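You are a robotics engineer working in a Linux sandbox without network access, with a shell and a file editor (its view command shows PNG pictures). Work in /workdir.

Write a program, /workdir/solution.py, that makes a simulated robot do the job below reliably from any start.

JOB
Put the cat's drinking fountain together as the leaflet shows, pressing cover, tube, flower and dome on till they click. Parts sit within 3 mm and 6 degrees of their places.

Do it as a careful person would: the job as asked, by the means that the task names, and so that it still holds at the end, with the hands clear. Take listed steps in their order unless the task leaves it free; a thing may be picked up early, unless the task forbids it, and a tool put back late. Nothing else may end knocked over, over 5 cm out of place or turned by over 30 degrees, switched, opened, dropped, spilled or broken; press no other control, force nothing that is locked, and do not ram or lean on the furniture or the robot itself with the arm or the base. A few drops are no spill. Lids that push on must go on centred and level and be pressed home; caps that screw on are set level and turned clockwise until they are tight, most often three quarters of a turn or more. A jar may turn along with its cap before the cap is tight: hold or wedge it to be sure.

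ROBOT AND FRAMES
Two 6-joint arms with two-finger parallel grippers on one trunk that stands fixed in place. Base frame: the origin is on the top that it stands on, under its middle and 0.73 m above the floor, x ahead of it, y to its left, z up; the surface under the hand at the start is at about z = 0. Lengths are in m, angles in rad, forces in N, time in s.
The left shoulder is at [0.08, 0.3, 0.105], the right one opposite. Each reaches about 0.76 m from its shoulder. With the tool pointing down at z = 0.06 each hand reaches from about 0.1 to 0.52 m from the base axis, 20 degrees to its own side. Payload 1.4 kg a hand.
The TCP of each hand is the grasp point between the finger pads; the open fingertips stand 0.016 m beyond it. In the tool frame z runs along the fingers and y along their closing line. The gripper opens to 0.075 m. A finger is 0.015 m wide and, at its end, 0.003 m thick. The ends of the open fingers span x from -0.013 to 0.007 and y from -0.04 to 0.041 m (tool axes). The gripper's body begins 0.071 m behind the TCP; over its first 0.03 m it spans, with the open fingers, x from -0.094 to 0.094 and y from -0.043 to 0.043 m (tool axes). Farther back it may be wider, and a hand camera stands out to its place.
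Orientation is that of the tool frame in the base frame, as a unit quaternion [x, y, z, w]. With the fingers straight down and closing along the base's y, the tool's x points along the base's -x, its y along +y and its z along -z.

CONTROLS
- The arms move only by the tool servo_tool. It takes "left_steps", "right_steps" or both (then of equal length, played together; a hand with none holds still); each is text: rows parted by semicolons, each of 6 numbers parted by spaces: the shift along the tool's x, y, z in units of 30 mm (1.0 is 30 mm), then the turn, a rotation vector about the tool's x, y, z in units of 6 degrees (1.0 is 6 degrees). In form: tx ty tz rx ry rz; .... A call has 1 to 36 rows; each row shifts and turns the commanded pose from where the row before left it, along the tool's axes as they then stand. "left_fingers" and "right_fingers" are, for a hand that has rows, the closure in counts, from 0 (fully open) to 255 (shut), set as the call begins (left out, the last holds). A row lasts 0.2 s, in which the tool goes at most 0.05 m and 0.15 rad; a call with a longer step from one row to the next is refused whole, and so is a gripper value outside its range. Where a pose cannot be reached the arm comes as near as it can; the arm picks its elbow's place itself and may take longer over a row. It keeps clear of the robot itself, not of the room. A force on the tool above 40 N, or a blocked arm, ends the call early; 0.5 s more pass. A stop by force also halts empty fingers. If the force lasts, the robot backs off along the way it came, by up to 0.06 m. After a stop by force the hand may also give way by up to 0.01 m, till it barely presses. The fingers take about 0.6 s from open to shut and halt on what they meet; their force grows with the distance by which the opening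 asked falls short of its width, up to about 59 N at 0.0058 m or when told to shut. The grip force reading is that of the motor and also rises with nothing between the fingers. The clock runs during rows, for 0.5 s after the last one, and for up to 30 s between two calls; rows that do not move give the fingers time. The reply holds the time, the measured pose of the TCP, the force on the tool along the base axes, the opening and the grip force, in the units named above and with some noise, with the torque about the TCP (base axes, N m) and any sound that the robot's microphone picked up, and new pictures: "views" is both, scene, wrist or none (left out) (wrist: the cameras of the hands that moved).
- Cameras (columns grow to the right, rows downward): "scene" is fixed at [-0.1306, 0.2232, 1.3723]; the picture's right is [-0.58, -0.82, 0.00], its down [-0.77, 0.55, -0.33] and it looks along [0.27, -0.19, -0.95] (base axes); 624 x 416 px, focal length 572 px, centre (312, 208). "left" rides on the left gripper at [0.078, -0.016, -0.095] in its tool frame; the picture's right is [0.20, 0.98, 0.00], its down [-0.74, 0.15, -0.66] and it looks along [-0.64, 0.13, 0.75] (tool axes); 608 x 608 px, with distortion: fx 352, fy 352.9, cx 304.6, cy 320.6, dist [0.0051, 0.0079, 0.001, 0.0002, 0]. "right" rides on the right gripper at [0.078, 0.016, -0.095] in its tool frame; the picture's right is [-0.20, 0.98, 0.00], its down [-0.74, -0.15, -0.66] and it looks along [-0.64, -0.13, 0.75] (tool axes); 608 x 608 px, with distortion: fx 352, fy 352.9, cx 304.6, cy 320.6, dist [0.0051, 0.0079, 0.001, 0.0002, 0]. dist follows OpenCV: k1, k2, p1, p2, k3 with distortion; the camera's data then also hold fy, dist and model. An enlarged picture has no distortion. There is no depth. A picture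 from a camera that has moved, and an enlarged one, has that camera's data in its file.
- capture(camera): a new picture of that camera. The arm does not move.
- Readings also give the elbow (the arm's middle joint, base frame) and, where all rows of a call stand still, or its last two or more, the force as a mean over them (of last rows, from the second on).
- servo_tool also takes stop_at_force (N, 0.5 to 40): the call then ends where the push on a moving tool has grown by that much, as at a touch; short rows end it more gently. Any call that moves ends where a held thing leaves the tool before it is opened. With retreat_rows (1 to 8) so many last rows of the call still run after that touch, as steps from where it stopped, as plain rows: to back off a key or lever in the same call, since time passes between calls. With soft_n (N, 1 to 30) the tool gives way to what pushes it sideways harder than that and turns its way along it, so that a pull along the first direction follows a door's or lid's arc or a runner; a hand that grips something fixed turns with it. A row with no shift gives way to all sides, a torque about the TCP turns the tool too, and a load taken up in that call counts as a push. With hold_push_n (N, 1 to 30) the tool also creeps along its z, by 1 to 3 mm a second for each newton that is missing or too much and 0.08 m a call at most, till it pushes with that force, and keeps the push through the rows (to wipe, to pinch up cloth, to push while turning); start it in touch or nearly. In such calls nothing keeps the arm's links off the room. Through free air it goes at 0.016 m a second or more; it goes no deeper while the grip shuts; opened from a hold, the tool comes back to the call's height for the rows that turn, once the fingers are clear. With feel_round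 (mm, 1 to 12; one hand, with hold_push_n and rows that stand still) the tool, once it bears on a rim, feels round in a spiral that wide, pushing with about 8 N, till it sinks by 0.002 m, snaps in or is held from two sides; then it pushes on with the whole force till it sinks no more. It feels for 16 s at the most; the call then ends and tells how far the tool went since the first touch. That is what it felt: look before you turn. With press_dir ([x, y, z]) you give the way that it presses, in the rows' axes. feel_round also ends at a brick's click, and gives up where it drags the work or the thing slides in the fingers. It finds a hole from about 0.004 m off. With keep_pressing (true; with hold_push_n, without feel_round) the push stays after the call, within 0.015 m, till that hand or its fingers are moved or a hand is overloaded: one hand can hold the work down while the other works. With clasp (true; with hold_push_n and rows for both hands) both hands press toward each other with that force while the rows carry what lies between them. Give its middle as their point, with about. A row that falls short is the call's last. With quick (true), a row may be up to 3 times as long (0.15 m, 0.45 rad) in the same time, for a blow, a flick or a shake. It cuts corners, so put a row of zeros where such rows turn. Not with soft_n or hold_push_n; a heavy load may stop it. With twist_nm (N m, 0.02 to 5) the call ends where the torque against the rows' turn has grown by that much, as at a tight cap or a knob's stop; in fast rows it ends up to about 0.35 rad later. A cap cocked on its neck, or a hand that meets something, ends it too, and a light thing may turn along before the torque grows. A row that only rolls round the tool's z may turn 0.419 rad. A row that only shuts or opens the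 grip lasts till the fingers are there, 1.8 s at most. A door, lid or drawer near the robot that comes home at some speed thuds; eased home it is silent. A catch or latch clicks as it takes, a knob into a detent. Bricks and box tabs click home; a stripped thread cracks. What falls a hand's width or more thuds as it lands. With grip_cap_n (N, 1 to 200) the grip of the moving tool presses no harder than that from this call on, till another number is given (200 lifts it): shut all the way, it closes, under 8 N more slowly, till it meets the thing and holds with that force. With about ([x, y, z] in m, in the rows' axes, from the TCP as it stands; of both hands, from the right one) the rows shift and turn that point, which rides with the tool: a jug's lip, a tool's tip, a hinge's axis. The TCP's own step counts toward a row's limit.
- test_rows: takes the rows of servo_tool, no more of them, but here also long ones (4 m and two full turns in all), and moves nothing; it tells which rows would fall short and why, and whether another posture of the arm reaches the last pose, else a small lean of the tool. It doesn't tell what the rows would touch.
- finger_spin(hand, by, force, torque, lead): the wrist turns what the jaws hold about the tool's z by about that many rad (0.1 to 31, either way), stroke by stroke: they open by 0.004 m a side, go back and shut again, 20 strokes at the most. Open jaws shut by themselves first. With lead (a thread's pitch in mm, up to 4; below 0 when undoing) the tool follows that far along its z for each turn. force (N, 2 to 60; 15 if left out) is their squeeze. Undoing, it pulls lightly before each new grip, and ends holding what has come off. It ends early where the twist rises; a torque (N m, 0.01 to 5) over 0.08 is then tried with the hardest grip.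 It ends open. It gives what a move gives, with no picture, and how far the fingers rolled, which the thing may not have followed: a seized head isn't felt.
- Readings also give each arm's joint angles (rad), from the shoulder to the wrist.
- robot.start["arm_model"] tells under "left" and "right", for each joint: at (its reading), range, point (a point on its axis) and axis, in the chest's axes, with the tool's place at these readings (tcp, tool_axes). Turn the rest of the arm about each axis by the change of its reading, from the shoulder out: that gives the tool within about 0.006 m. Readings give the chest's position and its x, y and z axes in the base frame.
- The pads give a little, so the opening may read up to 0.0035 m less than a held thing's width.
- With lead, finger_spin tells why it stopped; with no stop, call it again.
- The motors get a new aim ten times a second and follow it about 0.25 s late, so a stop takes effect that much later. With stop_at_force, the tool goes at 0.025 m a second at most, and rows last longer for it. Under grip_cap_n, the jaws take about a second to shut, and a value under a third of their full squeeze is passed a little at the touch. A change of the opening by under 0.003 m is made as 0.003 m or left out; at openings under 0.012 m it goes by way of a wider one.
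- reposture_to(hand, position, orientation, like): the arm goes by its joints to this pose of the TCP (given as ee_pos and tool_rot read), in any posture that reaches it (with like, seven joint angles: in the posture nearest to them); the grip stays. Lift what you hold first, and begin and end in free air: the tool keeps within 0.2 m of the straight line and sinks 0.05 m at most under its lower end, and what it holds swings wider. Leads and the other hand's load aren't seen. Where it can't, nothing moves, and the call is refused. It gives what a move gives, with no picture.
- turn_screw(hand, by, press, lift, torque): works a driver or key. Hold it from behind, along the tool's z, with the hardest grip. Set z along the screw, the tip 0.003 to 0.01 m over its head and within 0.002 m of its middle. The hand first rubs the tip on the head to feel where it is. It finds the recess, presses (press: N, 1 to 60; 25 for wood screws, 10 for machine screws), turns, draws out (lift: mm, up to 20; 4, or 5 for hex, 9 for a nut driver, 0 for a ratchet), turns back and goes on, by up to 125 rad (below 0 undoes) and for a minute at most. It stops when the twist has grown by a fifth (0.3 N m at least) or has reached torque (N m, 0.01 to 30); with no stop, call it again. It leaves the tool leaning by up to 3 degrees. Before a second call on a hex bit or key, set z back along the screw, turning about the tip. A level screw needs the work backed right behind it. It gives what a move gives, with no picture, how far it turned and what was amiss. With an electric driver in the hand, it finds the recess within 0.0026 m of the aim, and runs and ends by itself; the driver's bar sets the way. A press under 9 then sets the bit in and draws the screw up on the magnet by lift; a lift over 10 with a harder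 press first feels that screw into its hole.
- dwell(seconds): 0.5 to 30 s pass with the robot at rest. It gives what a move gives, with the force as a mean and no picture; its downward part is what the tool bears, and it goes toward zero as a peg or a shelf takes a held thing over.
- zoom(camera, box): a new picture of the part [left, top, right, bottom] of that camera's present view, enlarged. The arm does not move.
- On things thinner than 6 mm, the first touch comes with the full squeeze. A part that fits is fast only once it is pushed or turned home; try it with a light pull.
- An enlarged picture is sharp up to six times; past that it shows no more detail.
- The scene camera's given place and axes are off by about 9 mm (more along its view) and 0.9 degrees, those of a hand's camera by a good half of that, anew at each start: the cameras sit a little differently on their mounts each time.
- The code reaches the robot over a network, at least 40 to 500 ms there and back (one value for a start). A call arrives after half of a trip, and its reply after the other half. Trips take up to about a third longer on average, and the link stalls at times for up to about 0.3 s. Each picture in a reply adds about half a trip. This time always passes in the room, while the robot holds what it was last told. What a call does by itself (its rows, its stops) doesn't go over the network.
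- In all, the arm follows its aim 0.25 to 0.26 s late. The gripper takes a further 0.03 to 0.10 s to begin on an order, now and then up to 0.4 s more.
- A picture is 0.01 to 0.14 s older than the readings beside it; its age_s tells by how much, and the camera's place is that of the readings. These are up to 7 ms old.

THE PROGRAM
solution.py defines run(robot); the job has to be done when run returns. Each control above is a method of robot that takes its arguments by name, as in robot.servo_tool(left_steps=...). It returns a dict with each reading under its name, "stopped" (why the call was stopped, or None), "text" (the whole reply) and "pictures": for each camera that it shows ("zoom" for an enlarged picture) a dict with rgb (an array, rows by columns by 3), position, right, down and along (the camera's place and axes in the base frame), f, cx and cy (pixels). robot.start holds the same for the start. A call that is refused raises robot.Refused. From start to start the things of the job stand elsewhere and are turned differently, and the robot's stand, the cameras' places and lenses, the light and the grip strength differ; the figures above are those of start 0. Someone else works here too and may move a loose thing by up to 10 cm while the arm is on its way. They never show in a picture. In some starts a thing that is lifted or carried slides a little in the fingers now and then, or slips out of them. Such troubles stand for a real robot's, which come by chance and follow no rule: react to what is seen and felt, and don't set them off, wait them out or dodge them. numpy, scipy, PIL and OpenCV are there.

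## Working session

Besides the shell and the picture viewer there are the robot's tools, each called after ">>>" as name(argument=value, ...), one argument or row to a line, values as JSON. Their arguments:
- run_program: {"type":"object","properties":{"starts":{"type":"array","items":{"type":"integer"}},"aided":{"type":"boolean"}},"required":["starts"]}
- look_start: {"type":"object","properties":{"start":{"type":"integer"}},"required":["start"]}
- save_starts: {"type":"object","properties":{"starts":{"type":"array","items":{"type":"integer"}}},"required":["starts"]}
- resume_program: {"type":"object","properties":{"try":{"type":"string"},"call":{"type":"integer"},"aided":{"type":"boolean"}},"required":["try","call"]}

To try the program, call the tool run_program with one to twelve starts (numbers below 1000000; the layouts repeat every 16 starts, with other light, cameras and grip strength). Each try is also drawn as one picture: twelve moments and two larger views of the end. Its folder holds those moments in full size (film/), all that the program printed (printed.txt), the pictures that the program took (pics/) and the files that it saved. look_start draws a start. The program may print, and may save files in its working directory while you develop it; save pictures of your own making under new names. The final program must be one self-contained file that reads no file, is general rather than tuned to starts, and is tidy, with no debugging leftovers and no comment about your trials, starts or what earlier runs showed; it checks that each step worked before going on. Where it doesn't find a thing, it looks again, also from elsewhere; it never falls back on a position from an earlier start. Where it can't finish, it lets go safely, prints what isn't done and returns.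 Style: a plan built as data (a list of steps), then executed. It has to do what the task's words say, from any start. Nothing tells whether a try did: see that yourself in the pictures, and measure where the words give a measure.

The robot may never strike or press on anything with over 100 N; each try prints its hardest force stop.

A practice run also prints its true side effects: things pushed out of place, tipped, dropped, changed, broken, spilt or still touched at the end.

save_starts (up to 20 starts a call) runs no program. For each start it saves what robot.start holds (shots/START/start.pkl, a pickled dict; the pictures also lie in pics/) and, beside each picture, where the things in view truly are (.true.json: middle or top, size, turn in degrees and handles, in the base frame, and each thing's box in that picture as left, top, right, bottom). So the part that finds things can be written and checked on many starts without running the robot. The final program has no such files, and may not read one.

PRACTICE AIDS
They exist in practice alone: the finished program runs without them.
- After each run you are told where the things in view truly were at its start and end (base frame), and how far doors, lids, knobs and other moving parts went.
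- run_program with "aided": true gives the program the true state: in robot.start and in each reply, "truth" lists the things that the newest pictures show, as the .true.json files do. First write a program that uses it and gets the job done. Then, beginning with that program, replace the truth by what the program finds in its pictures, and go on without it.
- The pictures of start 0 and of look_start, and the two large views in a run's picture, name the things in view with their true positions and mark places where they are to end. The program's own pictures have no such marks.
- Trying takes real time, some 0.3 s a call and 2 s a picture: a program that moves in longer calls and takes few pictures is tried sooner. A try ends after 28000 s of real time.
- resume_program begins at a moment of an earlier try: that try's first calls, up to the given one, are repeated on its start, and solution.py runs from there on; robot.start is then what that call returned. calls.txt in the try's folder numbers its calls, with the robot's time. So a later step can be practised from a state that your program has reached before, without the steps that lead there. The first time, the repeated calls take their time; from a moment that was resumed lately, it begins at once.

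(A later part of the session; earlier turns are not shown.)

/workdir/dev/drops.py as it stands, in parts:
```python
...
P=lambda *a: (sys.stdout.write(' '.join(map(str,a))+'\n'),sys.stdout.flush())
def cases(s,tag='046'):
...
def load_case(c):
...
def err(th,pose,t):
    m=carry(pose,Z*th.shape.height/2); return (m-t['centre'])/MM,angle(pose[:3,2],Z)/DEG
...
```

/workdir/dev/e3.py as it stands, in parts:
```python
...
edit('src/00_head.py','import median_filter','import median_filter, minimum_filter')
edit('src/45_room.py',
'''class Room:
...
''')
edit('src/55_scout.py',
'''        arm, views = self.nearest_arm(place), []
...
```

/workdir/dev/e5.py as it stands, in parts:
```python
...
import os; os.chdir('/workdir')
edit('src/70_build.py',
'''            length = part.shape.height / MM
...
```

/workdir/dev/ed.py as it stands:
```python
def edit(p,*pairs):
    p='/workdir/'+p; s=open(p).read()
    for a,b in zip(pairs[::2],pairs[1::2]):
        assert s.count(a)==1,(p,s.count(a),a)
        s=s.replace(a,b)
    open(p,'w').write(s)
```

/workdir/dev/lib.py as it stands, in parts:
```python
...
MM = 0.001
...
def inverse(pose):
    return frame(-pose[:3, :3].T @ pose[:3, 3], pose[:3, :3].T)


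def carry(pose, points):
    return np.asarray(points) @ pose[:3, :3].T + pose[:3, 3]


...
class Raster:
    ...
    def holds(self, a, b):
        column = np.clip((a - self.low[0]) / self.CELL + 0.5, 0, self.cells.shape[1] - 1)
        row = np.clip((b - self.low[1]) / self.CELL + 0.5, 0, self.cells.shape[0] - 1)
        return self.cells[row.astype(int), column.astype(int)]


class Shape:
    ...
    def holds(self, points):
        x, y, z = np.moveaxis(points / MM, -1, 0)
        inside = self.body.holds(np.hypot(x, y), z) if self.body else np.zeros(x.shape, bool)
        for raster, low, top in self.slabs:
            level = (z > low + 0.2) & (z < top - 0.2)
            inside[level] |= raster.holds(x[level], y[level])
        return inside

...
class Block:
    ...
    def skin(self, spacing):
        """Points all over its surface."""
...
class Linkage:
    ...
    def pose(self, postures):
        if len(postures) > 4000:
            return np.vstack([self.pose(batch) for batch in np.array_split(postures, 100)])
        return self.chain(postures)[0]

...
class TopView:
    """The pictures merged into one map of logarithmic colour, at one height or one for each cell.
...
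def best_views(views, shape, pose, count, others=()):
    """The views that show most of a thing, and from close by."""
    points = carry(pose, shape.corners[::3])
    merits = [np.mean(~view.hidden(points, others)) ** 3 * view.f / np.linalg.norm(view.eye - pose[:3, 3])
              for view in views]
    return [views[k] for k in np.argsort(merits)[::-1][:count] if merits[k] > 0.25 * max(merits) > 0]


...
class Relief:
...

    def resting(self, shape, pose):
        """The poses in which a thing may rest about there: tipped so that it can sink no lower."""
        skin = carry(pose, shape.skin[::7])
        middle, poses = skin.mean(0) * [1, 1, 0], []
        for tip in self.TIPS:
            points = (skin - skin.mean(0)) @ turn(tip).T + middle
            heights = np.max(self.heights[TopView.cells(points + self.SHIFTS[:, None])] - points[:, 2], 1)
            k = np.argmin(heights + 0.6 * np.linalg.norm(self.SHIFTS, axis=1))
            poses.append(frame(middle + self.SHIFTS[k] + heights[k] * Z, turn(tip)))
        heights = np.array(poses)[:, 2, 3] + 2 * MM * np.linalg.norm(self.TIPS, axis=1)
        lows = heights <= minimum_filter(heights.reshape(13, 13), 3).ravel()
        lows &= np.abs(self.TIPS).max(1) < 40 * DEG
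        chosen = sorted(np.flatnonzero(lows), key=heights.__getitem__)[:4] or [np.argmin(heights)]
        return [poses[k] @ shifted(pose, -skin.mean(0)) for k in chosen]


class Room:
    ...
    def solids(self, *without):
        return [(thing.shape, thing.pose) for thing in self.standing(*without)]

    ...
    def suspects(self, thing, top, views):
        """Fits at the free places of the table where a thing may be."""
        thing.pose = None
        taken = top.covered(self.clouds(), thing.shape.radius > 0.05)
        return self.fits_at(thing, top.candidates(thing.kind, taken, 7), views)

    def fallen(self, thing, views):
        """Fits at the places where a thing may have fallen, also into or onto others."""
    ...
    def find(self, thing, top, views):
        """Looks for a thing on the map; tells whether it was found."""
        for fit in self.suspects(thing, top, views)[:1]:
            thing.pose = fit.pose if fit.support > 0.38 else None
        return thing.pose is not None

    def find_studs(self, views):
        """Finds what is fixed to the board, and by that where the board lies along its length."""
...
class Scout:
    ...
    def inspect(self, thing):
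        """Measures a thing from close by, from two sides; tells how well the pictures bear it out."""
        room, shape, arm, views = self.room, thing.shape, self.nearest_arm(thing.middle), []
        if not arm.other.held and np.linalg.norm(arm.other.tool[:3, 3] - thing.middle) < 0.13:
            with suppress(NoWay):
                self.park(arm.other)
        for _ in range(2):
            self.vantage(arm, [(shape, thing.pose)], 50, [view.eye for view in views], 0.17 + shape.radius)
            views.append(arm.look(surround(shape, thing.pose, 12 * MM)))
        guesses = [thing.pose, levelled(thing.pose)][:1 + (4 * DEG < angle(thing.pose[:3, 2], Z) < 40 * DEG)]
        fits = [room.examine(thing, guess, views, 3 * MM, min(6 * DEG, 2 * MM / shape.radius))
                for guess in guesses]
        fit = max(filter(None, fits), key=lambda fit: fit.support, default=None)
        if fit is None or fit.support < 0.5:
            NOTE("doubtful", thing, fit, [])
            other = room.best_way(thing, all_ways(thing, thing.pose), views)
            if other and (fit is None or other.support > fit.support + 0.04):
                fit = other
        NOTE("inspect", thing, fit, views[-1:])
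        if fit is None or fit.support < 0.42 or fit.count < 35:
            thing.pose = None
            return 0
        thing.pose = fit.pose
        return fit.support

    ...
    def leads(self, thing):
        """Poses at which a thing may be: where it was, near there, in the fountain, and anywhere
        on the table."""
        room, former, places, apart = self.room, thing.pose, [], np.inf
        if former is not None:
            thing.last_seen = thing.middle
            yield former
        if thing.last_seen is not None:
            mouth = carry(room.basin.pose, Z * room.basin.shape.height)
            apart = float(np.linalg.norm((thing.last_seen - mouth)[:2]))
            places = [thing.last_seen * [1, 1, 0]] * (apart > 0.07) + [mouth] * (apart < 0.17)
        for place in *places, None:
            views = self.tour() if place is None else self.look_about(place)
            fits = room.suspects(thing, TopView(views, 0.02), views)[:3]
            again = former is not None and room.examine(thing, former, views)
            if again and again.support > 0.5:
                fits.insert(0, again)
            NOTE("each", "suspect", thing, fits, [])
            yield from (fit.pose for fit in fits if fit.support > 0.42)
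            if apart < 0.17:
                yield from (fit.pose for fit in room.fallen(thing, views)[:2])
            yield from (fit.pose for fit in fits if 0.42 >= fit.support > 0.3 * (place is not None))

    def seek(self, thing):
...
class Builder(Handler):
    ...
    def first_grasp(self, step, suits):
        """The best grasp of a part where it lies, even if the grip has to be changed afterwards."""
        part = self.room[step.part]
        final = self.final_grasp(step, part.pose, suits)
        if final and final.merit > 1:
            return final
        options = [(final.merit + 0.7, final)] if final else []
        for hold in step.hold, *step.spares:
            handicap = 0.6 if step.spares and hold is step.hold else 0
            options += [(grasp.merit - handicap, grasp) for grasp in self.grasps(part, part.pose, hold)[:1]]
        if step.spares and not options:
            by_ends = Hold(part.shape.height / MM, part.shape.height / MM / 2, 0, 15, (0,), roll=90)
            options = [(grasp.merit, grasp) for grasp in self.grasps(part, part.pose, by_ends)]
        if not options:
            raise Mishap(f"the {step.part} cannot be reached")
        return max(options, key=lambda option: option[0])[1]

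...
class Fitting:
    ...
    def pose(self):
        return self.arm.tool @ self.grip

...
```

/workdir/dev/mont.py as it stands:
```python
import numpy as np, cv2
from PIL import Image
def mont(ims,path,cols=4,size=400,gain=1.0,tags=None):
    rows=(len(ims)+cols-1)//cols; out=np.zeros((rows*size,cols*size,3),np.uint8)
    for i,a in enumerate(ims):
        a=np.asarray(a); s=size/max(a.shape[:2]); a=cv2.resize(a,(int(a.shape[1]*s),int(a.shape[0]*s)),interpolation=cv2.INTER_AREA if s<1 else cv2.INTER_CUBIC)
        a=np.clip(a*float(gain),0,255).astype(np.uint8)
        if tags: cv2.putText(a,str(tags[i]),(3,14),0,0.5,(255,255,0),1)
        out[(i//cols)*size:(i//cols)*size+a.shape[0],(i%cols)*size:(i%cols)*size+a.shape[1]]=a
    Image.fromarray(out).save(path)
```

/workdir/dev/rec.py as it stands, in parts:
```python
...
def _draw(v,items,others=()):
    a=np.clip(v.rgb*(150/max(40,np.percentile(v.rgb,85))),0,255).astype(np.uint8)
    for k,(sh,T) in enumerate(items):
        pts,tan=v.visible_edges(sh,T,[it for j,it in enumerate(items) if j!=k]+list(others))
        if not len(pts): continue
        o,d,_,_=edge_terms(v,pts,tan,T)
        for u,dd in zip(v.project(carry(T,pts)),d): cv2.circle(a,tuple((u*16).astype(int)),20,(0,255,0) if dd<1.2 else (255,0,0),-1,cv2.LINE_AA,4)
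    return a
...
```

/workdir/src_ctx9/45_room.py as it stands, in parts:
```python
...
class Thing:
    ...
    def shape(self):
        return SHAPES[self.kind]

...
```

```bash
cd /workdir && awk '/DROP cover/{p=1} p' runs/046_start173/notes.txt | grep -E "inspect|take|gap|grip" | sed -n 6,14p | cut -c1-150; cd dev; cat > t90.py <<'E'
from drops import *
from mont import *
c=[c for c in cases(175) if c['n']==297][0]; w,th,views,t=load_case(c); room=w.room
f=room.suspects(th,TopView(views,.02),views)[0]; P(f.support,f.count,f.pose[:3,3],err(th,f.pose,t))
ims=[lg._draw(v,[(th.shape,f.pose)],room.solids()) for v in best_views(views,th.shape,f.pose,2,room.solids())]
ims+=[np.array(Image.open(glob.glob('/workdir/runs/046_start173/d%03d_*'%k)[0])) for k in (60,66,69,70)]
mont(ims,'/workdir/pics/a.png',cols=3,size=400)
E
timeout 200 python t90.py
```

```text
#442 t888 inspect cover sup 0.43 n72 err[124.7   4.7  -9.1] tilt 73.0/139 pic 64
#448 t900 inspect cover sup 0.13 n218 err[146.6 330.   -1.1] tilt 37.7/139 pic 65
#454 t940 inspect cover sup 0.20 n138 err[ 143.  -276.7   -7.6] tilt 84.5/139 pic 69
#460 t960 inspect cover sup 0.60 n212 err[  68.8 -223.8   -1.5] tilt 179.3/139 pic 70
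#465 t978 take cover sup 0.77 n126 err[  67.1 -231.7   -2.3] tilt 179.8/139 pic 71 [-1.6 -7.7 -0.8 -0.8  0.5  0. ]
#471 t988 gap 0.0329
#474 t990 grip cover sup 0.64 n198 err[  66.9 -230.9   18.6] tilt 179.0/139 pic 72 [ 1.1 -0.2 -0.7 -0.1  0.8 -0. ]
#479 t1005 grip cover sup 0.46 n198 err[-23.4 -54.3 189.3] tilt 98.7/139 pic 73 [  6.4   0.5 -15.2   0.2  23.3   0.3]
#484 t1010 grip cover sup 0.38 n193 err[-106.4  -14.2  197.7] tilt 92.6/139 pic 74 [-9.5 -0.7 -5.  -1.5  2.9  0.3]
0.7191166225736186 267.4998862111877 [ 0.1 -0.1  0. ] (array([-265.7,  -97. ,  -12.3]), np.float64(117.47855976512301))
```

View /workdir/pics/a.png

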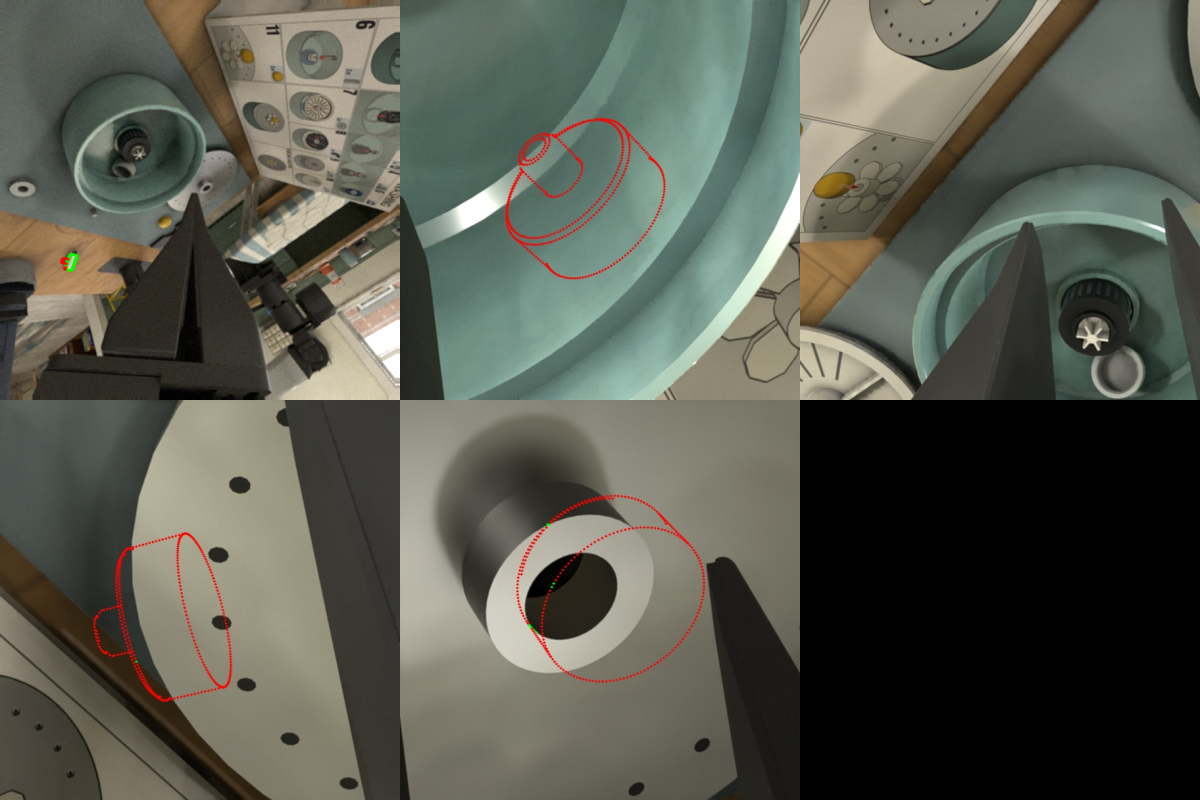

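```bash
cd /workdir && python - <<'E'
import sys; sys.path.insert(0,'dev')
from ed import edit
edit('src/45_room.py','''    def resting(self, shape, pose):
        """The poses in which a thing may rest there: level''','''    def in_basin(self, thing):
        """Whether a loose thing lies down in the basin."""
        x, y, z = carry(inverse(self.basin.pose), thing.middle)
        return np.hypot(x, y) < self.basin.shape.radius and z < self.basin.shape.height

    def inside_others(self, thing, pose):
        """Whether much of a loose thing at that pose would be where other things are."""
        points = carry(pose, thing.shape.skin[::5]) + 4 * MM * Z
        inside = [shape.holds(carry(inverse(other), points)) for shape, other in self.solids(thing)]
        return not thing.fitted and np.mean(np.any(inside, 0)) > 0.25

    def resting(self, shape, pose):
        """The poses in which a thing may rest there: level''')
edit('src/55_scout.py','if fit is None or fit.support < 0.42 or fit.count < 35:','if fit is None or fit.support < 0.42 or fit.count < 35 or room.inside_others(thing, fit.pose):',
'''        thing.pose = fit.pose
        return fit.support
''','''        thing.pose = fit.pose
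        shaded = thing is not room.basin and room.in_basin(thing)       # so fewer of its edges show
        return fit.support + 0.12 * shaded
''','''            yield from (fit.pose for fit in fits if fit.support > 0.42)
            if apart < 0.17:
                yield from (fit.pose for fit in room.fallen(thing, views)[:2])
            yield from (fit.pose for fit in fits if 0.42 >= fit.support > 0.3 * (place is not None))
''','''            yield from (fit.pose for fit in fits if fit.support > 0.6)
            if place is not None and (former is None or apart < 0.12):
                yield from (fit.pose for fit in room.fallen(thing, views)[:2])
            yield from (fit.pose for fit in fits if 0.6 >= fit.support > 0.3 * (place is not None))
''')
edit('src/45_room.py','"""Whether a loose thing lies down in the basin."""','"""Whether a thing lies down in the basin."""')
edit('src/70_build.py','if step.spares and not options:','if part.shape.radius < 0.025 and not options:')
E
cat src/*.py > dev/lib.py; sed -n '/def follow_fountain/,/def look_about/p' src/55_scout.py; ls -d runs/04[126]_* | wc -l; cd dev; (timeout 560 python t61.py 046_start17{2,3,4,5,6,7,8,9} 046_start18{0,1,2,3} > /tmp/a.txt 2>&1 & timeout 560 python t61.py 042_start14{4,6,7,9} 042_start15{1,2,3,4,6,7} 041_start13{2,6} > /tmp/b.txt 2>&1; wait); cat /tmp/a.txt /tmp/b.txt
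```

```text
    def follow_fountain(self, guide):
        """Measures anew where the fountain stands: by the guide or, if that is not about where
        it was, by the largest part in sight."""
        room, shift = self.room, np.zeros(3)
        built = {thing: thing.pose for thing in room.standing() if thing.fitted or thing is room.basin}
        try:
            if not self.inspect(guide):
                guide.pose, guide = built[guide], room["plate"] if room["plate"] in built else room.basin
                self.seek(guide)
            found = (guide.pose - built[guide])[:3, 3] * [1, 1, 0]
            NOTE("fountain", found)
            shift = found * (np.linalg.norm(found) > 2 * MM + 0.06 * guide.shape.radius)
        finally:
            for thing, pose in built.items():
                thing.pose = shifted(pose, shift)

    def look_about(self, place):
34
046_start172 True 24 views 66s peg [221.1 -74.8] ['dome [-5.6 -2.4  5.8] 15/0']
046_start173 True 24 views 56s peg [221.1 -75.2] []
046_start174 True 24 views 52s peg [221.3 -75.4] []
046_start175 True 24 views 72s peg [220.9 -25.2] []
046_start176 True 24 views 65s peg [221.6 -75.4] ['impeller [-0.3  0.3  5.2] 1/0']
046_start177 True 24 views 51s peg [221.4 -75.7] ['impeller [-3.  -1.   5.5] 0/0']
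046_start178 True 24 views 48s peg [222.  -75.6] []
046_start179 True 24 views 60s peg [222.6 -75.8] ['dome [-0.7  1.7  0.5] 24/0']
046_start180 True 24 views 47s peg [222.2 -75.5] ['dome [-0.5  1.6  2.5] 13/0']
042_start144 True 24 views 89s peg [222.3 -75.1] []
042_start146 True 24 views 45s peg [222.8 -75.5] ['dome [-2.  -1.2  5. ] 2/0']
042_start147 True 24 views 52s peg [221.3 -77.1] ['dome [-3.8  0.8  3.9] 21/0', 'tube [ 0.4 -3.   3.2] 82/90']
042_start149 True 24 views 89s peg [221.7 -75.7] ['dome [-0.7 -1.5  3.5] 20/0', 'impeller [-4.   1.6  6.8] 2/0']
042_start151 True 24 views 47s peg [222.3 -75.3] ['dome [-0.6 -0.5  2.4] 9/0']
042_start152 True 24 views 60s peg [222.  -74.6] ['dome [-0.5 -2.   3.9] 8/0']
042_start153 True 24 views 54s peg [221.6 -75.3] []
042_start154 True 24 views 68s peg [220.5 -76.3] ['dome [-0.8  2.8  3.1] 5/20']
```

```bash
cd /workdir && python dev/final.py && diff final_A.py final.py | grep -v '^<' | cut -c1-125 | head -330
```

```text
long 1443 111 if fit is None or abs((fit.pose - pose)[2] @ [0, 0, shape.he
unused def run
2607 lines
11c11
---
> from itertools import chain, cycle, islice
15c15
---
> from scipy.ndimage import median_filter, minimum_filter
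307,308c307,308
---
>     "cover": Shape([(0, 0), (13.2, 0), (16.5, 0), (16.5, 13), (15.5, 14), (5, 14), (5, 22.5), (4, 24),
>                     (2.9, 24), (0, 24)], faint=(6,)),
1073c1073,1074
---
>     """The pictures merged into one map of logarithmic colour, at one height or one for each cell.
>     What lies behind the given solids is left out."""
1075c1076,1077
---
>     LOW, SIZE = np.array([-0.06, -0.5]), (350, 500)
>     PLACES = LOW + CELL * np.indices(SIZE).reshape(2, -1).T
1077,1079c1079,1086
---
>     @classmethod
>     def cells(cls, points):
>         """The rows and the columns of the cells under the points."""
>         cells = np.round((points[..., :2] - cls.LOW) / cls.CELL).astype(int)
>         return tuple(np.moveaxis(np.clip(cells, 0, np.subtract(cls.SIZE, 1)), -1, 0))
> 
>     def __init__(self, views, level, solids=()):
>         points = np.c_[self.PLACES, np.broadcast_to(level, self.SIZE).ravel()]
1081,1083c1088
---
>         for view in views:
1085a1091,1092
>             if solids:
>                 near = near[~view.hidden(points[near], solids)]
1097,1100c1104,1105
---
>         self.seen = (weight > 0).reshape(self.SIZE)
>         self.colour = (total / np.maximum(weight, 1e-30)[:, None]).reshape(*self.SIZE, 3)
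1111c1116
---
>     def candidates(self, kind, taken, count, tint=None):
1117,1118c1122
---
>         seen, tint = self.seen * (1 - taken), tint or LOOKS[kind].tint
1141,1143c1145,1146
---
>         cells = np.zeros(self.SIZE, np.float32)
>         cells[self.cells(np.vstack(clouds))] = 1
1146c1149
---
>         return cv2.dilate(cv2.morphologyEx(cells, cv2.MORPH_CLOSE, np.ones((5, 5))), np.ones((7, 7)))
1156c1159
---
> BRIGHT, DARK, GREEN, NOT_GREEN = (0, 0, 1), (0, -1, 0), (-2.5, 5, -2.5), (2.5, -5, 2.5)
1159c1162
---
>     "basin": Looks(GREEN),
1168c1171
---
>     "cover": Looks((), (0, 90, 139), 0.6),
1198a1202,1207
> def all_ways(thing, pose):
>     """All the ways in which a thing can lie at the place of that pose."""
>     place = carry(pose, Z * thing.shape.height / 2) * [1, 1, 0]
>     return [shifted(way, place) for way in footprints(thing.kind)[1]]
> 
> 
1296a1306,1341
> class Relief:
>     """How high the things stand on the map, for finding one that has fallen into or onto them."""
>     PLAY = 6 * MM       # how far off its guesses may be
>     TIPS = np.mgrid[-42:43:7, -42:43:7, 0:1].reshape(3, -1).T * DEG
>     SHIFTS = np.mgrid[-8:9:4, -8:9:4, 0:1].reshape(3, -1).T * MM
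> 
>     def __init__(self, room, thing):
>         self.heights = room.floor(np.c_[TopView.PLACES, TopView.PLACES[:, 0] * 0]).reshape(TopView.SIZE)
>         apart = np.linalg.norm(TopView.PLACES - thing.last_seen[:2], axis=1).reshape(TopView.SIZE)
>         narrow = np.zeros(TopView.SIZE, bool)
>         for other, pose in room.solids():
>             points, layer = carry(pose, other.skin), np.zeros(TopView.SIZE)
>             np.maximum.at(layer, TopView.cells(points), points[:, 2])
>             layer = cv2.morphologyEx(layer, cv2.MORPH_CLOSE, np.ones((3, 3)))
>             on_top = layer > self.heights
>             narrow[on_top], self.heights[on_top] = other.radius < 0.05 or other is thing.shape, layer[on_top]
>         self.taken = cv2.dilate(np.float32(narrow | (apart > 0.11 + thing.shape.radius)), np.ones((3, 3)))
>         disc = cv2.getStructuringElement(cv2.MORPH_ELLIPSE, [int(thing.shape.radius / TopView.CELL) | 1] * 2)
>         self.level = cv2.morphologyEx(self.heights, cv2.MORPH_CLOSE, disc) + 10 * MM
> 
>     def resting(self, shape, pose):
>         """The poses in which a thing may rest about there: tipped so that it can sink no lower."""
>         skin = carry(pose, shape.skin[::7])
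>         middle, poses = skin.mean(0) * [1, 1, 0], []
>         for tip in self.TIPS:
>             points = (skin - skin.mean(0)) @ turn(tip).T + middle
>             heights = np.max(self.heights[TopView.cells(points + self.SHIFTS[:, None])] - points[:, 2], 1)
>             k = np.argmin(heights + 0.6 * np.linalg.norm(self.SHIFTS, axis=1))
>             poses.append(frame(middle + self.SHIFTS[k] + heights[k] * Z, turn(tip)))
>         heights = np.array(poses)[:, 2, 3] + 2 * MM * np.linalg.norm(self.TIPS, axis=1)
>         lows = heights <= minimum_filter(heights.reshape(13, 13), 3).ravel()
>         lows &= np.abs(self.TIPS).max(1) < 40 * DEG
>         chosen = sorted(np.flatnonzero(lows), key=heights.__getitem__)[:4] or [np.argmin(heights)]
>         return [poses[k] @ shifted(pose, -skin.mean(0)) for k in chosen]
> 
> 
1298a1344
>     PLAY = 1.5 * MM     # how far off the guesses may be of how a thing rests on the table
1339a1386,1396
>     def in_basin(self, thing):
>         """Whether a thing lies down in the basin."""
>         x, y, z = carry(inverse(self.basin.pose), thing.middle)
>         return np.hypot(x, y) < self.basin.shape.radius and z < self.basin.shape.height
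> 
>     def inside_others(self, thing, pose):
>         """Whether much of a loose thing at that pose would be where other things are."""
>         points = carry(pose, thing.shape.skin[::5]) + 4 * MM * Z
>         inside = [shape.holds(carry(inverse(other), points)) for shape, other in self.solids(thing)]
>         return not thing.fitted and np.mean(np.any(inside, 0)) > 0.25
> 
1378c1435
---
>     def best_way(self, thing, guesses, views, relief=None):
1382,1383c1439,1440
---
>         shape, usual, ground = thing.shape, LOOKS[thing.kind].leans[0] * DEG, relief or self
>         tilt = min(5 * DEG, ground.PLAY / shape.radius)
1386c1443
---
>             if fit is None or abs((fit.pose - pose)[2] @ [0, 0, shape.height / 2, 1]) > 5.5 * MM + ground.PLAY:
1391c1448
---
>         poses = [pose for guess in guesses for pose in ground.resting(shape, guess)]
1399,1404c1456,1460
---
>     def fits_at(self, thing, places, views, relief=None):
>         """Fits of a thing at scored places of the map, the likeliest first."""
>         found = []
>         for score, guesses in places:
>             fit = (self.best_way(thing, guesses, views, relief)
1413a1470,1485
>     def suspects(self, thing, top, views):
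>         """Fits at the free places of the table where a thing may be."""
>         thing.pose = None
>         taken = top.covered(self.clouds(), thing.shape.radius > 0.05)
>         return self.fits_at(thing, top.candidates(thing.kind, taken, 7), views)
> 
>     def fallen(self, thing, views):
>         """Fits at the places where a thing may have fallen, also into or onto others."""
>         thing.pose = None
>         relief = Relief(self, thing)
>         top = TopView(views, relief.level, self.solids())
>         places = zip(*(top.candidates(thing.kind, relief.taken, 2, tint) for tint in (NOT_GREEN, None)))
>         places = [(score, all_ways(thing, guesses[0])) for score, guesses in chain(*places)]
>         fits = self.fits_at(thing, places, views, relief)
>         return [fit for fit in fits if fit.support > 0.4]
> 
1757,1758c1829
---
>             other = room.best_way(thing, all_ways(thing, thing.pose), views)
1761c1832
---
>         if fit is None or fit.support < 0.42 or fit.count < 35 or room.inside_others(thing, fit.pose):
1765c1836,1837
---
>         shaded = thing is not room.basin and room.in_basin(thing)       # so fewer of its edges show
>         return fit.support + 0.12 * shaded
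1784c1856
---
>         arm, patch, views = self.nearest_arm(place), (SHAPES["plate"], frame(place)), []
1787,1789c1859,1860
---
>                 self.vantage(arm, [patch], 70, [view.eye for view in views], 0.3)
>                 views += [arm.look(), arm.look(surround(*patch, 0.035))]
1793,1794c1864,1866
---
>         """Poses at which a thing may be: where it was, near there, in the fountain, and anywhere
>         on the table."""
>         room, former, places, apart = self.room, thing.pose, [], np.inf
1798,1801c1870,1877
---
>         if thing.last_seen is not None:
>             mouth = carry(room.basin.pose, Z * room.basin.shape.height)
>             apart = float(np.linalg.norm((thing.last_seen - mouth)[:2]))
>             places = [thing.last_seen * [1, 1, 0]] * (apart > 0.07) + [mouth] * (apart < 0.17)
>         for place in *places, None:
>             views = self.tour() if place is None else self.look_about(place)
>             fits = room.suspects(thing, TopView(views, 0.02), views)[:3]
>             again = former is not None and room.examine(thing, former, views)
1804,1805c1880,1883
---
>             yield from (fit.pose for fit in fits if fit.support > 0.6)
>             if place is not None and (former is None or apart < 0.12):
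>                 yield from (fit.pose for fit in room.fallen(thing, views)[:2])
>             yield from (fit.pose for fit in fits if 0.6 >= fit.support > 0.3 * (place is not None))
1840a1919
>     roll: float = 0             # degrees; at 90 the fingers close on the thing's two ends
1852c1931
---
>         tipped = turn(hold.roll * DEG * X) @ turn((180 - hold.pitch - change) * DEG * Y)
1860c1939
---
>     return np.reshape(found, (-1, 4, 4)), np.array(drawbacks)
1865,1867c1944,1947
---
>     is held very steeply it is let go a little tipped, so that the hand stays off the board;
>     if it is held by its ends it is laid flat."""
>     axis, origin, lean = arm.grip[:3, 2], arm.grip[:3, 3], 0 if arm.hold.roll else 33 * DEG
>     righting = turn(unit(np.cross(axis, -Z)) * max(angle(axis, -Z) - lean, 0))
1933c2013
---
>                 for spare, ease_of_aim in (16, 0.5), (8, 0.25), (4, -1.5):
1936c2016
---
>                         merit = merits[k] + min(gaps.min() / (6 * MM), 1) - (gaps.min() < 0) + ease_of_aim
2045c2125
---
>         self.release(arm, tool @ arm.grip if arm.hold.roll else pose)
2137a2218,2220
>         if part.shape.radius < 0.025 and not options:
>             by_ends = Hold(part.shape.height / MM, part.shape.height / MM / 2, 0, 15, (0,), roll=90)
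>             options = [(grasp.merit, grasp) for grasp in self.grasps(part, part.pose, by_ends)]
2162,2163c2245,2246
---
>         if arm.hold.roll or not any(self.hand_over(arm, *wish) for wish in wishes):
>             self.put_away(arm)
```

```bash
cd /workdir/dev && sed -n 90,140p mock.py | cut -c1-260; (H1=1 DROP="pump cover foam impeller" LAST=5 timeout 540 python mock.py 3 > /tmp/a.txt 2>&1 & H1=1 timeout 540 python mock.py 12 > /tmp/b.txt 2>&1; wait); tail -15 /tmp/a.txt /tmp/b.txt
```

```text
    if shape.fold!=1: P=frame(P[:3,3],swing(prior[:3,2],P[:3,2])@prior[:3,:3])
    n=len(views[0].visible_edges(shape,P,others)[0]); st=between(prior,P)
    if n<12 or np.linalg.norm(st[:3])>4*np.sqrt(np.trace(doubt[:3,:3])) : return Fit(prior,.1,n,doubt)
    return Fit(nudged(P,M.rng.standard_normal(6)*[1e-4,1e-4,1e-4,.001,.001,.001]),.7,n,doubt_of(.3*MM,.3*DEG,.3*DEG))
def examine(self,thing,guess,views,shift=6*MM,tilt=0,most=3): return locate(views,thing.shape,guess,doubt_of(shift,.1))
def suspects(self,thing,top,views,relief=None): thing.pose=None; return [Fit(M.true[thing],.7,100,None)]
_take=Handler.take
def take(self,thing,grasp): M.want=(thing,grasp); return _take(self,thing,grasp)
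def bear(self,tool,point,force):
    self.urge(self.true.solve(tool,self.posture)[0][0]); t=self.held
    if force>17 and t not in M.done and not(t.kind=='flower' and os.environ.get('H1') and M.true[M.w.room['tube']][2,2]<0): self.clicked=True; M.done.add(t)
_install=Builder.install
def install(self,arm,step): M.step=step; M.homes=self.homes(step); return _install(self,arm,step)
Builder.install=install
_watch=Fitting.watch
def watch(self,eyes):
    r=_watch(self,eyes); d=self.arm.other.eye-self.home[:3,3]
    if self.step.wide: M.az=getattr(M,'az',[])+[(self.step.part[0],int(np.arctan2(d[1],d[0])/DEG),int(np.arcsin(unit(d)[2])/DEG),int(np.linalg.norm(d)/MM))]
    return r
Fitting.watch=watch
def SHOT(tag,v,items,others,*a):
    if tag=='gauge' and V: print('   gauge',v.arm.name,a[:7])
Handler.take=take; Arm.bear=bear
Arm.look=look; Room.examine=examine; Room.suspects=suspects; TopView.__init__=lambda *a:None
_arrive=Fitting.arrive
def arrive(self):
    _arrive(self); t=self.part; a=self.arm
    if os.environ.get('DROP') and self.step.stays and t not in M.dropped and t.kind in os.environ['DROP']:
        M.dropped.add(t); room=M.w.room; r=M.rng; rel=Relief(room,t.shape)
        lo,hi={'pump':(0,52),'impeller':(40,64),'cover':(45,58),'foam ring':(40,48),'tube':(42,55),'dish':(20,110),'plate':(20,110),'filter':(30,70)}.get(t.kind,(30,70))
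        u=r.uniform(0,6.28); p=room.basin.pose[:3,3]+np.r_[polar(r.uniform(lo,hi)*MM,u),0]; lean={'impeller':80,'tube':90}.get(t.kind,r.choice(LOOKS[t.kind].leans) if t.kind!='foam ring' else 0)
        R=turn(Z*(u+np.pi/2 if t.kind=='tube' else u+r.normal()*.4 if t.kind=='filter' else r.uniform(0,6.28)))@turn(Y*lean*DEG)
        P=rel.resting(t.shape,frame(p-R[:,2]*t.shape.height/2,R))[0]; M.true[t]=P; M.has[a]=None
        print('   DROP',t.kind,(carry(P,Z*t.shape.height/2)-room.basin.pose[:3,3])/MM,'tilt %.0f'%(angle(P[:3,2],Z)/DEG),flush=True)
        a.set_fingers(0); raise a.slipped() if a.held else Mishap('x')
Fitting.arrive=arrive
if os.environ.get('DROP'):
    for l in LOOKS.values(): l.support=min(l.support,.65)
    ATTEMPTS=3
for s_ in map(int,sys.argv[1:]):
    w=synth(s_); M=Mock(w,int(os.environ.get('SEED',0))+s_); M.pics=0; M.dropped=set(); t0=time.process_time(); out=[]
    try:
        for a in w.arms: w.park(a)
        for i,step in enumerate(PLAN[:int(os.environ.get('LAST',99))]):
            M.step=step; th=w.room[step.part]; t1=M.t; M.homes=w.homes(step)
            if i<int(os.environ.get('FIRST',0)):
                th.pose=M.true[th]=w.homes(step)[0]; th.fitted=True; M.done.add(th); continue
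            if step.trial and os.environ.get('FLIP'): M.true[th]=M.true[th]@th.shape.flips[1]
            ok=w.build(step); out.append('%s %.0f'%(step.part[:4],M.t-t1)+('' if ok else ' FAIL')); M.done.add(th)
            if not ok:
                if not os.environ.get('DROP'): break
tail: option used in invalid context -- 1
```

```bash
cd /workdir; ls; cat /tmp/a.txt | tail -n 20; echo ----; cat /tmp/b.txt | tail -n 20; cat dev/mock.py
```

```text
all.txt
build.sh
dev
final.py
final_A.py
pics
runs
shots
solution.py
src
src_ctx10
src_ctx11
src_ctx12
src_ctx13
src_ctx7
src_ctx9
start0
Traceback (most recent call last):
  File "/workdir/dev/mock.py", line 138, in <module>
    ok=w.build(step); out.append('%s %.0f'%(step.part[:4],M.t-t1)+('' if ok else ' FAIL')); M.done.add(th)
  File "<string>", line 2437, in build
  File "<string>", line 2427, in attempt
  File "/workdir/dev/mock.py", line 102, in install
    def install(self,arm,step): M.step=step; M.homes=self.homes(step); return _install(self,arm,step)
                                                                              ~~~~~~~~^^^^^^^^^^^^^^^
  File "<string>", line 2339, in install
  File "/workdir/dev/mock.py", line 118, in arrive
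    M.dropped.add(t); room=M.w.room; r=M.rng; rel=Relief(room,t.shape)
                                                  ~~~~~~^^^^^^^^^^^^^^
  File "<string>", line 1320, in __init__
AttributeError: 'Shape' object has no attribute 'last_seen'
missing flower
3 | t57 n33 pics7 cpu4 (np.float64(0.002), 'pump', 18) 
----
12 pump 52 impe 96 cove 74 foam 226 tube 303 dish 62 firs 70 seco 67 plat 68 flow 76 dome 69 | t1172 n710 pics204 cpu53 (np.float64(-0.0021), 'tube', 308) [('d', -84, 27, 330), ('d', -169, 19, 293), ('p', 77, 31, 315), ('p', 152, 26, 304)]
"""kinematic stand-in for the robot: python mock.py LAYOUTS.. (env FIRST, LAST, V, SEED)"""
import pickle,glob,json,sys,os,time,traceback
exec(open('/workdir/dev/lib.py').read())
np.set_printoptions(precision=1,suppress=True,linewidth=170)
NAMES={'fountain basin':'basin','cordless pump':'pump','impeller':'impeller','impeller cover':'cover','foam ring':'foam ring','riser tube':'tube','filter dish':'dish','carbon filter':'filter','drinking plate':'plate','flower spout':'flower','flower dome':'dome'}
class Dummy: pass
src=open('/workdir/dev/syn.py').read().split('\n',1)[1]; exec(src)
V=int(os.environ.get('V',0)); cv2.setNumThreads(1)
def NOTE(tag,*a):
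    if V: print('   #%d t%.0f'%(M.n,M.t),tag,*[(x/[MM,MM,MM,DEG,DEG,DEG] if x.shape==(6,) else x/MM) if isinstance(x,np.ndarray) else x.kind if isinstance(x,Thing) else '' if isinstance(x,(Fit,list)) else x for x in a])
class Mock:
    class Refused(Exception): pass
    def __init__(s,w,seed):
        s.w=w; s.start=w.arms[0].robot.start; s.n=0; s.t=0; s.rng=np.random.default_rng(seed); s.worst=(1,'')
        s.true={t:t.pose.copy() for t in w.room.things.values()}; s.q={a:a.posture.copy() for a in w.arms}; s.cmd={a:a.reading.copy() for a in w.arms}
        s.gap={a:.075 for a in w.arms}; s.has={a:None for a in w.arms}; s.done=set(); s.step=None; s.flip=False
        for a in w.arms: a.robot=s
    def tool(s,a): return a.told.pose(s.q[a])
    def walk(s,a,text,cmd,q):
        for k,row in enumerate(text.split(';')):
            v=np.array(row.split(),float); cmd=cmd@frame(v[:3]*.03,turn(v[3:]*6*DEG))
            n,ok=a.told.solve(cmd,q); n=n[0]
            ok=np.all((n>a.told.limits[:,0])&(n<a.told.limits[:,1])) and np.linalg.norm(between(a.told.pose(n),cmd))<2e-3
            if not ok: cmd=a.told.pose(q)
            else: q=n
            yield k,cmd,q,ok
    def test_rows(s,**kw):
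        s.n+=1
        for a in s.w.arms:
            if a.name+'_steps' in kw:
                assert kw[a.name+'_steps'].count(';')<36
                for k,cmd,q,ok in s.walk(a,kw[a.name+'_steps'],s.cmd[a],s.q[a]):
                    if not ok: return dict(text='would fall short: row %d'%(k+1))
        return dict(text='every row is in reach')
    def servo_tool(s,**kw):
        s.n+=1; r=dict(stopped=None,text='',heard=None)
        for a in s.w.arms:
            if a.name+'_steps' not in kw: continue
            assert kw[a.name+'_steps'].count(';')<36
            if a.name+'_fingers' in kw:
                g=.075*(1-kw[a.name+'_fingers']/255)
                if g>s.gap[a]+.002 and s.has[a]:
                    t=s.has[a][0]; s.has[a]=None
                    if not s.has[a.other]: s.drop(t)
                elif not s.has[a] and g<s.gap[a]:
                    t,gr=s.want; P=s.true[t]
                    if min(np.linalg.norm((s.tool(a)@gr.grip-P@f)[:3,3]) for f in t.shape.flips)<.008 and s.gap[a]>gr.hold.width*MM:
                        s.has[a]=(t,inverse(s.tool(a))@P); g=max(g,gr.hold.width*MM-(.003 if g else .0005))
                if not s.has[a] or g>0: s.gap[a]=g
            for k,cmd,q,ok in s.walk(a,kw[a.name+'_steps'],s.cmd[a],s.q[a]):
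                s.t+=.2; s.cmd[a],s.q[a]=cmd,q
                if not ok: r['text']='out of reach'
                if s.has[a] and not s.has[a.other]:
                    t,G=s.has[a]; P=s.tool(a)@G; low=min((P@f for f in t.shape.flips),key=lambda p:p[2,3]); fl=s.rest(t,low)
                    if fl is not None and low[2,3]<fl:
                        if False and t not in s.done and s.near(t,low) and not(t.kind=='flower' and os.environ.get('H1') and s.true[s.w.room['tube']][2,2]<0): r['heard']='snap'; s.done.add(t)
                        H=frame(s.hp if s.near(t,low) else [*low[:2,3],fl],swing(low[:3,2],Z)@low[:3,:3]) if fl-low[2,3]>.003 and s.near(t,low) else shifted(low,Z*(fl-low[2,3]))
                        s.q[a]=a.told.solve(H@inverse(low)@s.tool(a),q)[0][0]
                    s.true[t]=s.tool(a)@G
                    if s.rng.random()<float(os.environ.get('SLIP',0)) and t not in s.done:
                        s.has[a]=None; s.gap[a]=0 if a.hold.squeeze else s.gap[a]; s.drop(t); r['stopped']='the held thing left the tool'; s.cmd[a]=s.tool(a); print('   SLIP',t.kind,s.true[t][:3,3]/MM); break
                s.clash(a)
        s.t+=.8
        for a in s.w.arms:
            T=s.tool(a); qq=np.zeros(7); qq[a.joints]=s.q[a]
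            r.update({a.name+'_ee_pos':T[:3,3],a.name+'_tool_rot':Rotation.from_matrix(T[:3,:3]).as_quat(),a.name+'_joint angles':qq,a.name+'_finger_gap':s.gap[a],a.name+'_contact_force':np.zeros(3)})
        return r
    def clash(s,a):
        T=s.tool(a); mine=s.has[a] and s.has[a][0]
        for t,P in s.true.items():
            if t is mine or np.linalg.norm(P[:3,3]-T[:3,3])>.25: continue
            d=distances(hand_blocks(round(s.gap[a]/MM)),carry(inverse(T)@P,t.shape.skin[::5]),.005).min()
            if d<s.worst[0]: s.worst=(round(d,4),t.kind,s.n)
    def near(s,t,P):
        if t is not s.w.room[s.step.part]: return False
        for h in s.homes:
            if np.linalg.norm((h-P)[:2,3])<.012: s.hp=h[:3,3]; return True
    def rest(s,t,P): return s.hp[2] if s.near(t,P) else None
    def drop(s,t):
        P=s.true[t]; f=min(t.shape.flips,key=lambda f:(P@f)[2,3]); low=P@f
        if s.near(t,low) and low[2,3]-s.hp[2]<.02: s.true[t]=frame(s.hp+Z*(0 if s.step.stays or t.kind!='flower' else .0016 if s.true[s.w.room['tube']][2,2]>0 else .0003),swing(low[:3,2],Z)@low[:3,:3])@f; return
        lean=min(LOOKS[t.kind].leans,key=lambda l:abs(l*DEG-angle(P[:3,2],Z))); d=unit(P[:3,2]*[1,1,0]+1e-6*X)
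        P=frame(P[:3,3],swing(P[:3,2],d*np.sin(lean*DEG)+Z*np.cos(lean*DEG))@P[:3,:3]); pts=carry(P,t.shape.skin)
        s.true[t]=shifted(P,Z*np.max(s.w.room.floor(pts)-pts[:,2]))
def look(self,points=None):
    M.n+=1; M.pics+=1; M.t+=.5; c=self.camera(self.tool); c.arm=self; return c
def locate(views,shape,prior,doubt,others=(),keep=4):
    c=[P@f for t,P in M.true.items() if t.shape is shape for f in shape.flips]
    P=min(c,key=lambda P:np.linalg.norm((P-prior)[:3,2:]*[.02,1]))
    if shape.fold!=1: P=frame(P[:3,3],swing(prior[:3,2],P[:3,2])@prior[:3,:3])
    n=len(views[0].visible_edges(shape,P,others)[0]); st=between(prior,P)
    if n<12 or np.linalg.norm(st[:3])>4*np.sqrt(np.trace(doubt[:3,:3])) : return Fit(prior,.1,n,doubt)
    return Fit(nudged(P,M.rng.standard_normal(6)*[1e-4,1e-4,1e-4,.001,.001,.001]),.7,n,doubt_of(.3*MM,.3*DEG,.3*DEG))
def examine(self,thing,guess,views,shift=6*MM,tilt=0,most=3): return locate(views,thing.shape,guess,doubt_of(shift,.1))
def suspects(self,thing,top,views,relief=None): thing.pose=None; return [Fit(M.true[thing],.7,100,None)]
_take=Handler.take
def take(self,thing,grasp): M.want=(thing,grasp); return _take(self,thing,grasp)
def bear(self,tool,point,force):
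    self.urge(self.true.solve(tool,self.posture)[0][0]); t=self.held
    if force>17 and t not in M.done and not(t.kind=='flower' and os.environ.get('H1') and M.true[M.w.room['tube']][2,2]<0): self.clicked=True; M.done.add(t)
_install=Builder.install
def install(self,arm,step): M.step=step; M.homes=self.homes(step); return _install(self,arm,step)
Builder.install=install
_watch=Fitting.watch
def watch(self,eyes):
    r=_watch(self,eyes); d=self.arm.other.eye-self.home[:3,3]
    if self.step.wide: M.az=getattr(M,'az',[])+[(self.step.part[0],int(np.arctan2(d[1],d[0])/DEG),int(np.arcsin(unit(d)[2])/DEG),int(np.linalg.norm(d)/MM))]
    return r
Fitting.watch=watch
def SHOT(tag,v,items,others,*a):
    if tag=='gauge' and V: print('   gauge',v.arm.name,a[:7])
Handler.take=take; Arm.bear=bear
Arm.look=look; Room.examine=examine; Room.suspects=suspects; TopView.__init__=lambda *a:None
_arrive=Fitting.arrive
def arrive(self):
    _arrive(self); t=self.part; a=self.arm
    if os.environ.get('DROP') and self.step.stays and t not in M.dropped and t.kind in os.environ['DROP']:
        M.dropped.add(t); room=M.w.room; r=M.rng; rel=Relief(room,t.shape)
        lo,hi={'pump':(0,52),'impeller':(40,64),'cover':(45,58),'foam ring':(40,48),'tube':(42,55),'dish':(20,110),'plate':(20,110),'filter':(30,70)}.get(t.kind,(30,70))
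        u=r.uniform(0,6.28); p=room.basin.pose[:3,3]+np.r_[polar(r.uniform(lo,hi)*MM,u),0]; lean={'impeller':80,'tube':90}.get(t.kind,r.choice(LOOKS[t.kind].leans) if t.kind!='foam ring' else 0)
        R=turn(Z*(u+np.pi/2 if t.kind=='tube' else u+r.normal()*.4 if t.kind=='filter' else r.uniform(0,6.28)))@turn(Y*lean*DEG)
        P=rel.resting(t.shape,frame(p-R[:,2]*t.shape.height/2,R))[0]; M.true[t]=P; M.has[a]=None
        print('   DROP',t.kind,(carry(P,Z*t.shape.height/2)-room.basin.pose[:3,3])/MM,'tilt %.0f'%(angle(P[:3,2],Z)/DEG),flush=True)
        a.set_fingers(0); raise a.slipped() if a.held else Mishap('x')
Fitting.arrive=arrive
if os.environ.get('DROP'):
    for l in LOOKS.values(): l.support=min(l.support,.65)
    ATTEMPTS=3
for s_ in map(int,sys.argv[1:]):
    w=synth(s_); M=Mock(w,int(os.environ.get('SEED',0))+s_); M.pics=0; M.dropped=set(); t0=time.process_time(); out=[]
    try:
        for a in w.arms: w.park(a)
        for i,step in enumerate(PLAN[:int(os.environ.get('LAST',99))]):
            M.step=step; th=w.room[step.part]; t1=M.t; M.homes=w.homes(step)
            if i<int(os.environ.get('FIRST',0)):
                th.pose=M.true[th]=w.homes(step)[0]; th.fitted=True; M.done.add(th); continue
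            if step.trial and os.environ.get('FLIP'): M.true[th]=M.true[th]@th.shape.flips[1]
            ok=w.build(step); out.append('%s %.0f'%(step.part[:4],M.t-t1)+('' if ok else ' FAIL')); M.done.add(th)
            if not ok:
                if not os.environ.get('DROP'): break
                for a in w.arms: a.held=None; M.has[a]=None
                th.pose=M.true[th]=w.homes(step)[0]; th.fitted=True
        w.finish()
    except Exception: traceback.print_exc()
    print(s_,*out,'| t%.0f n%d pics%d cpu%.0f'%(M.t,M.n,M.pics,time.process_time()-t0),M.worst,getattr(M,'az',''),flush=True)
```

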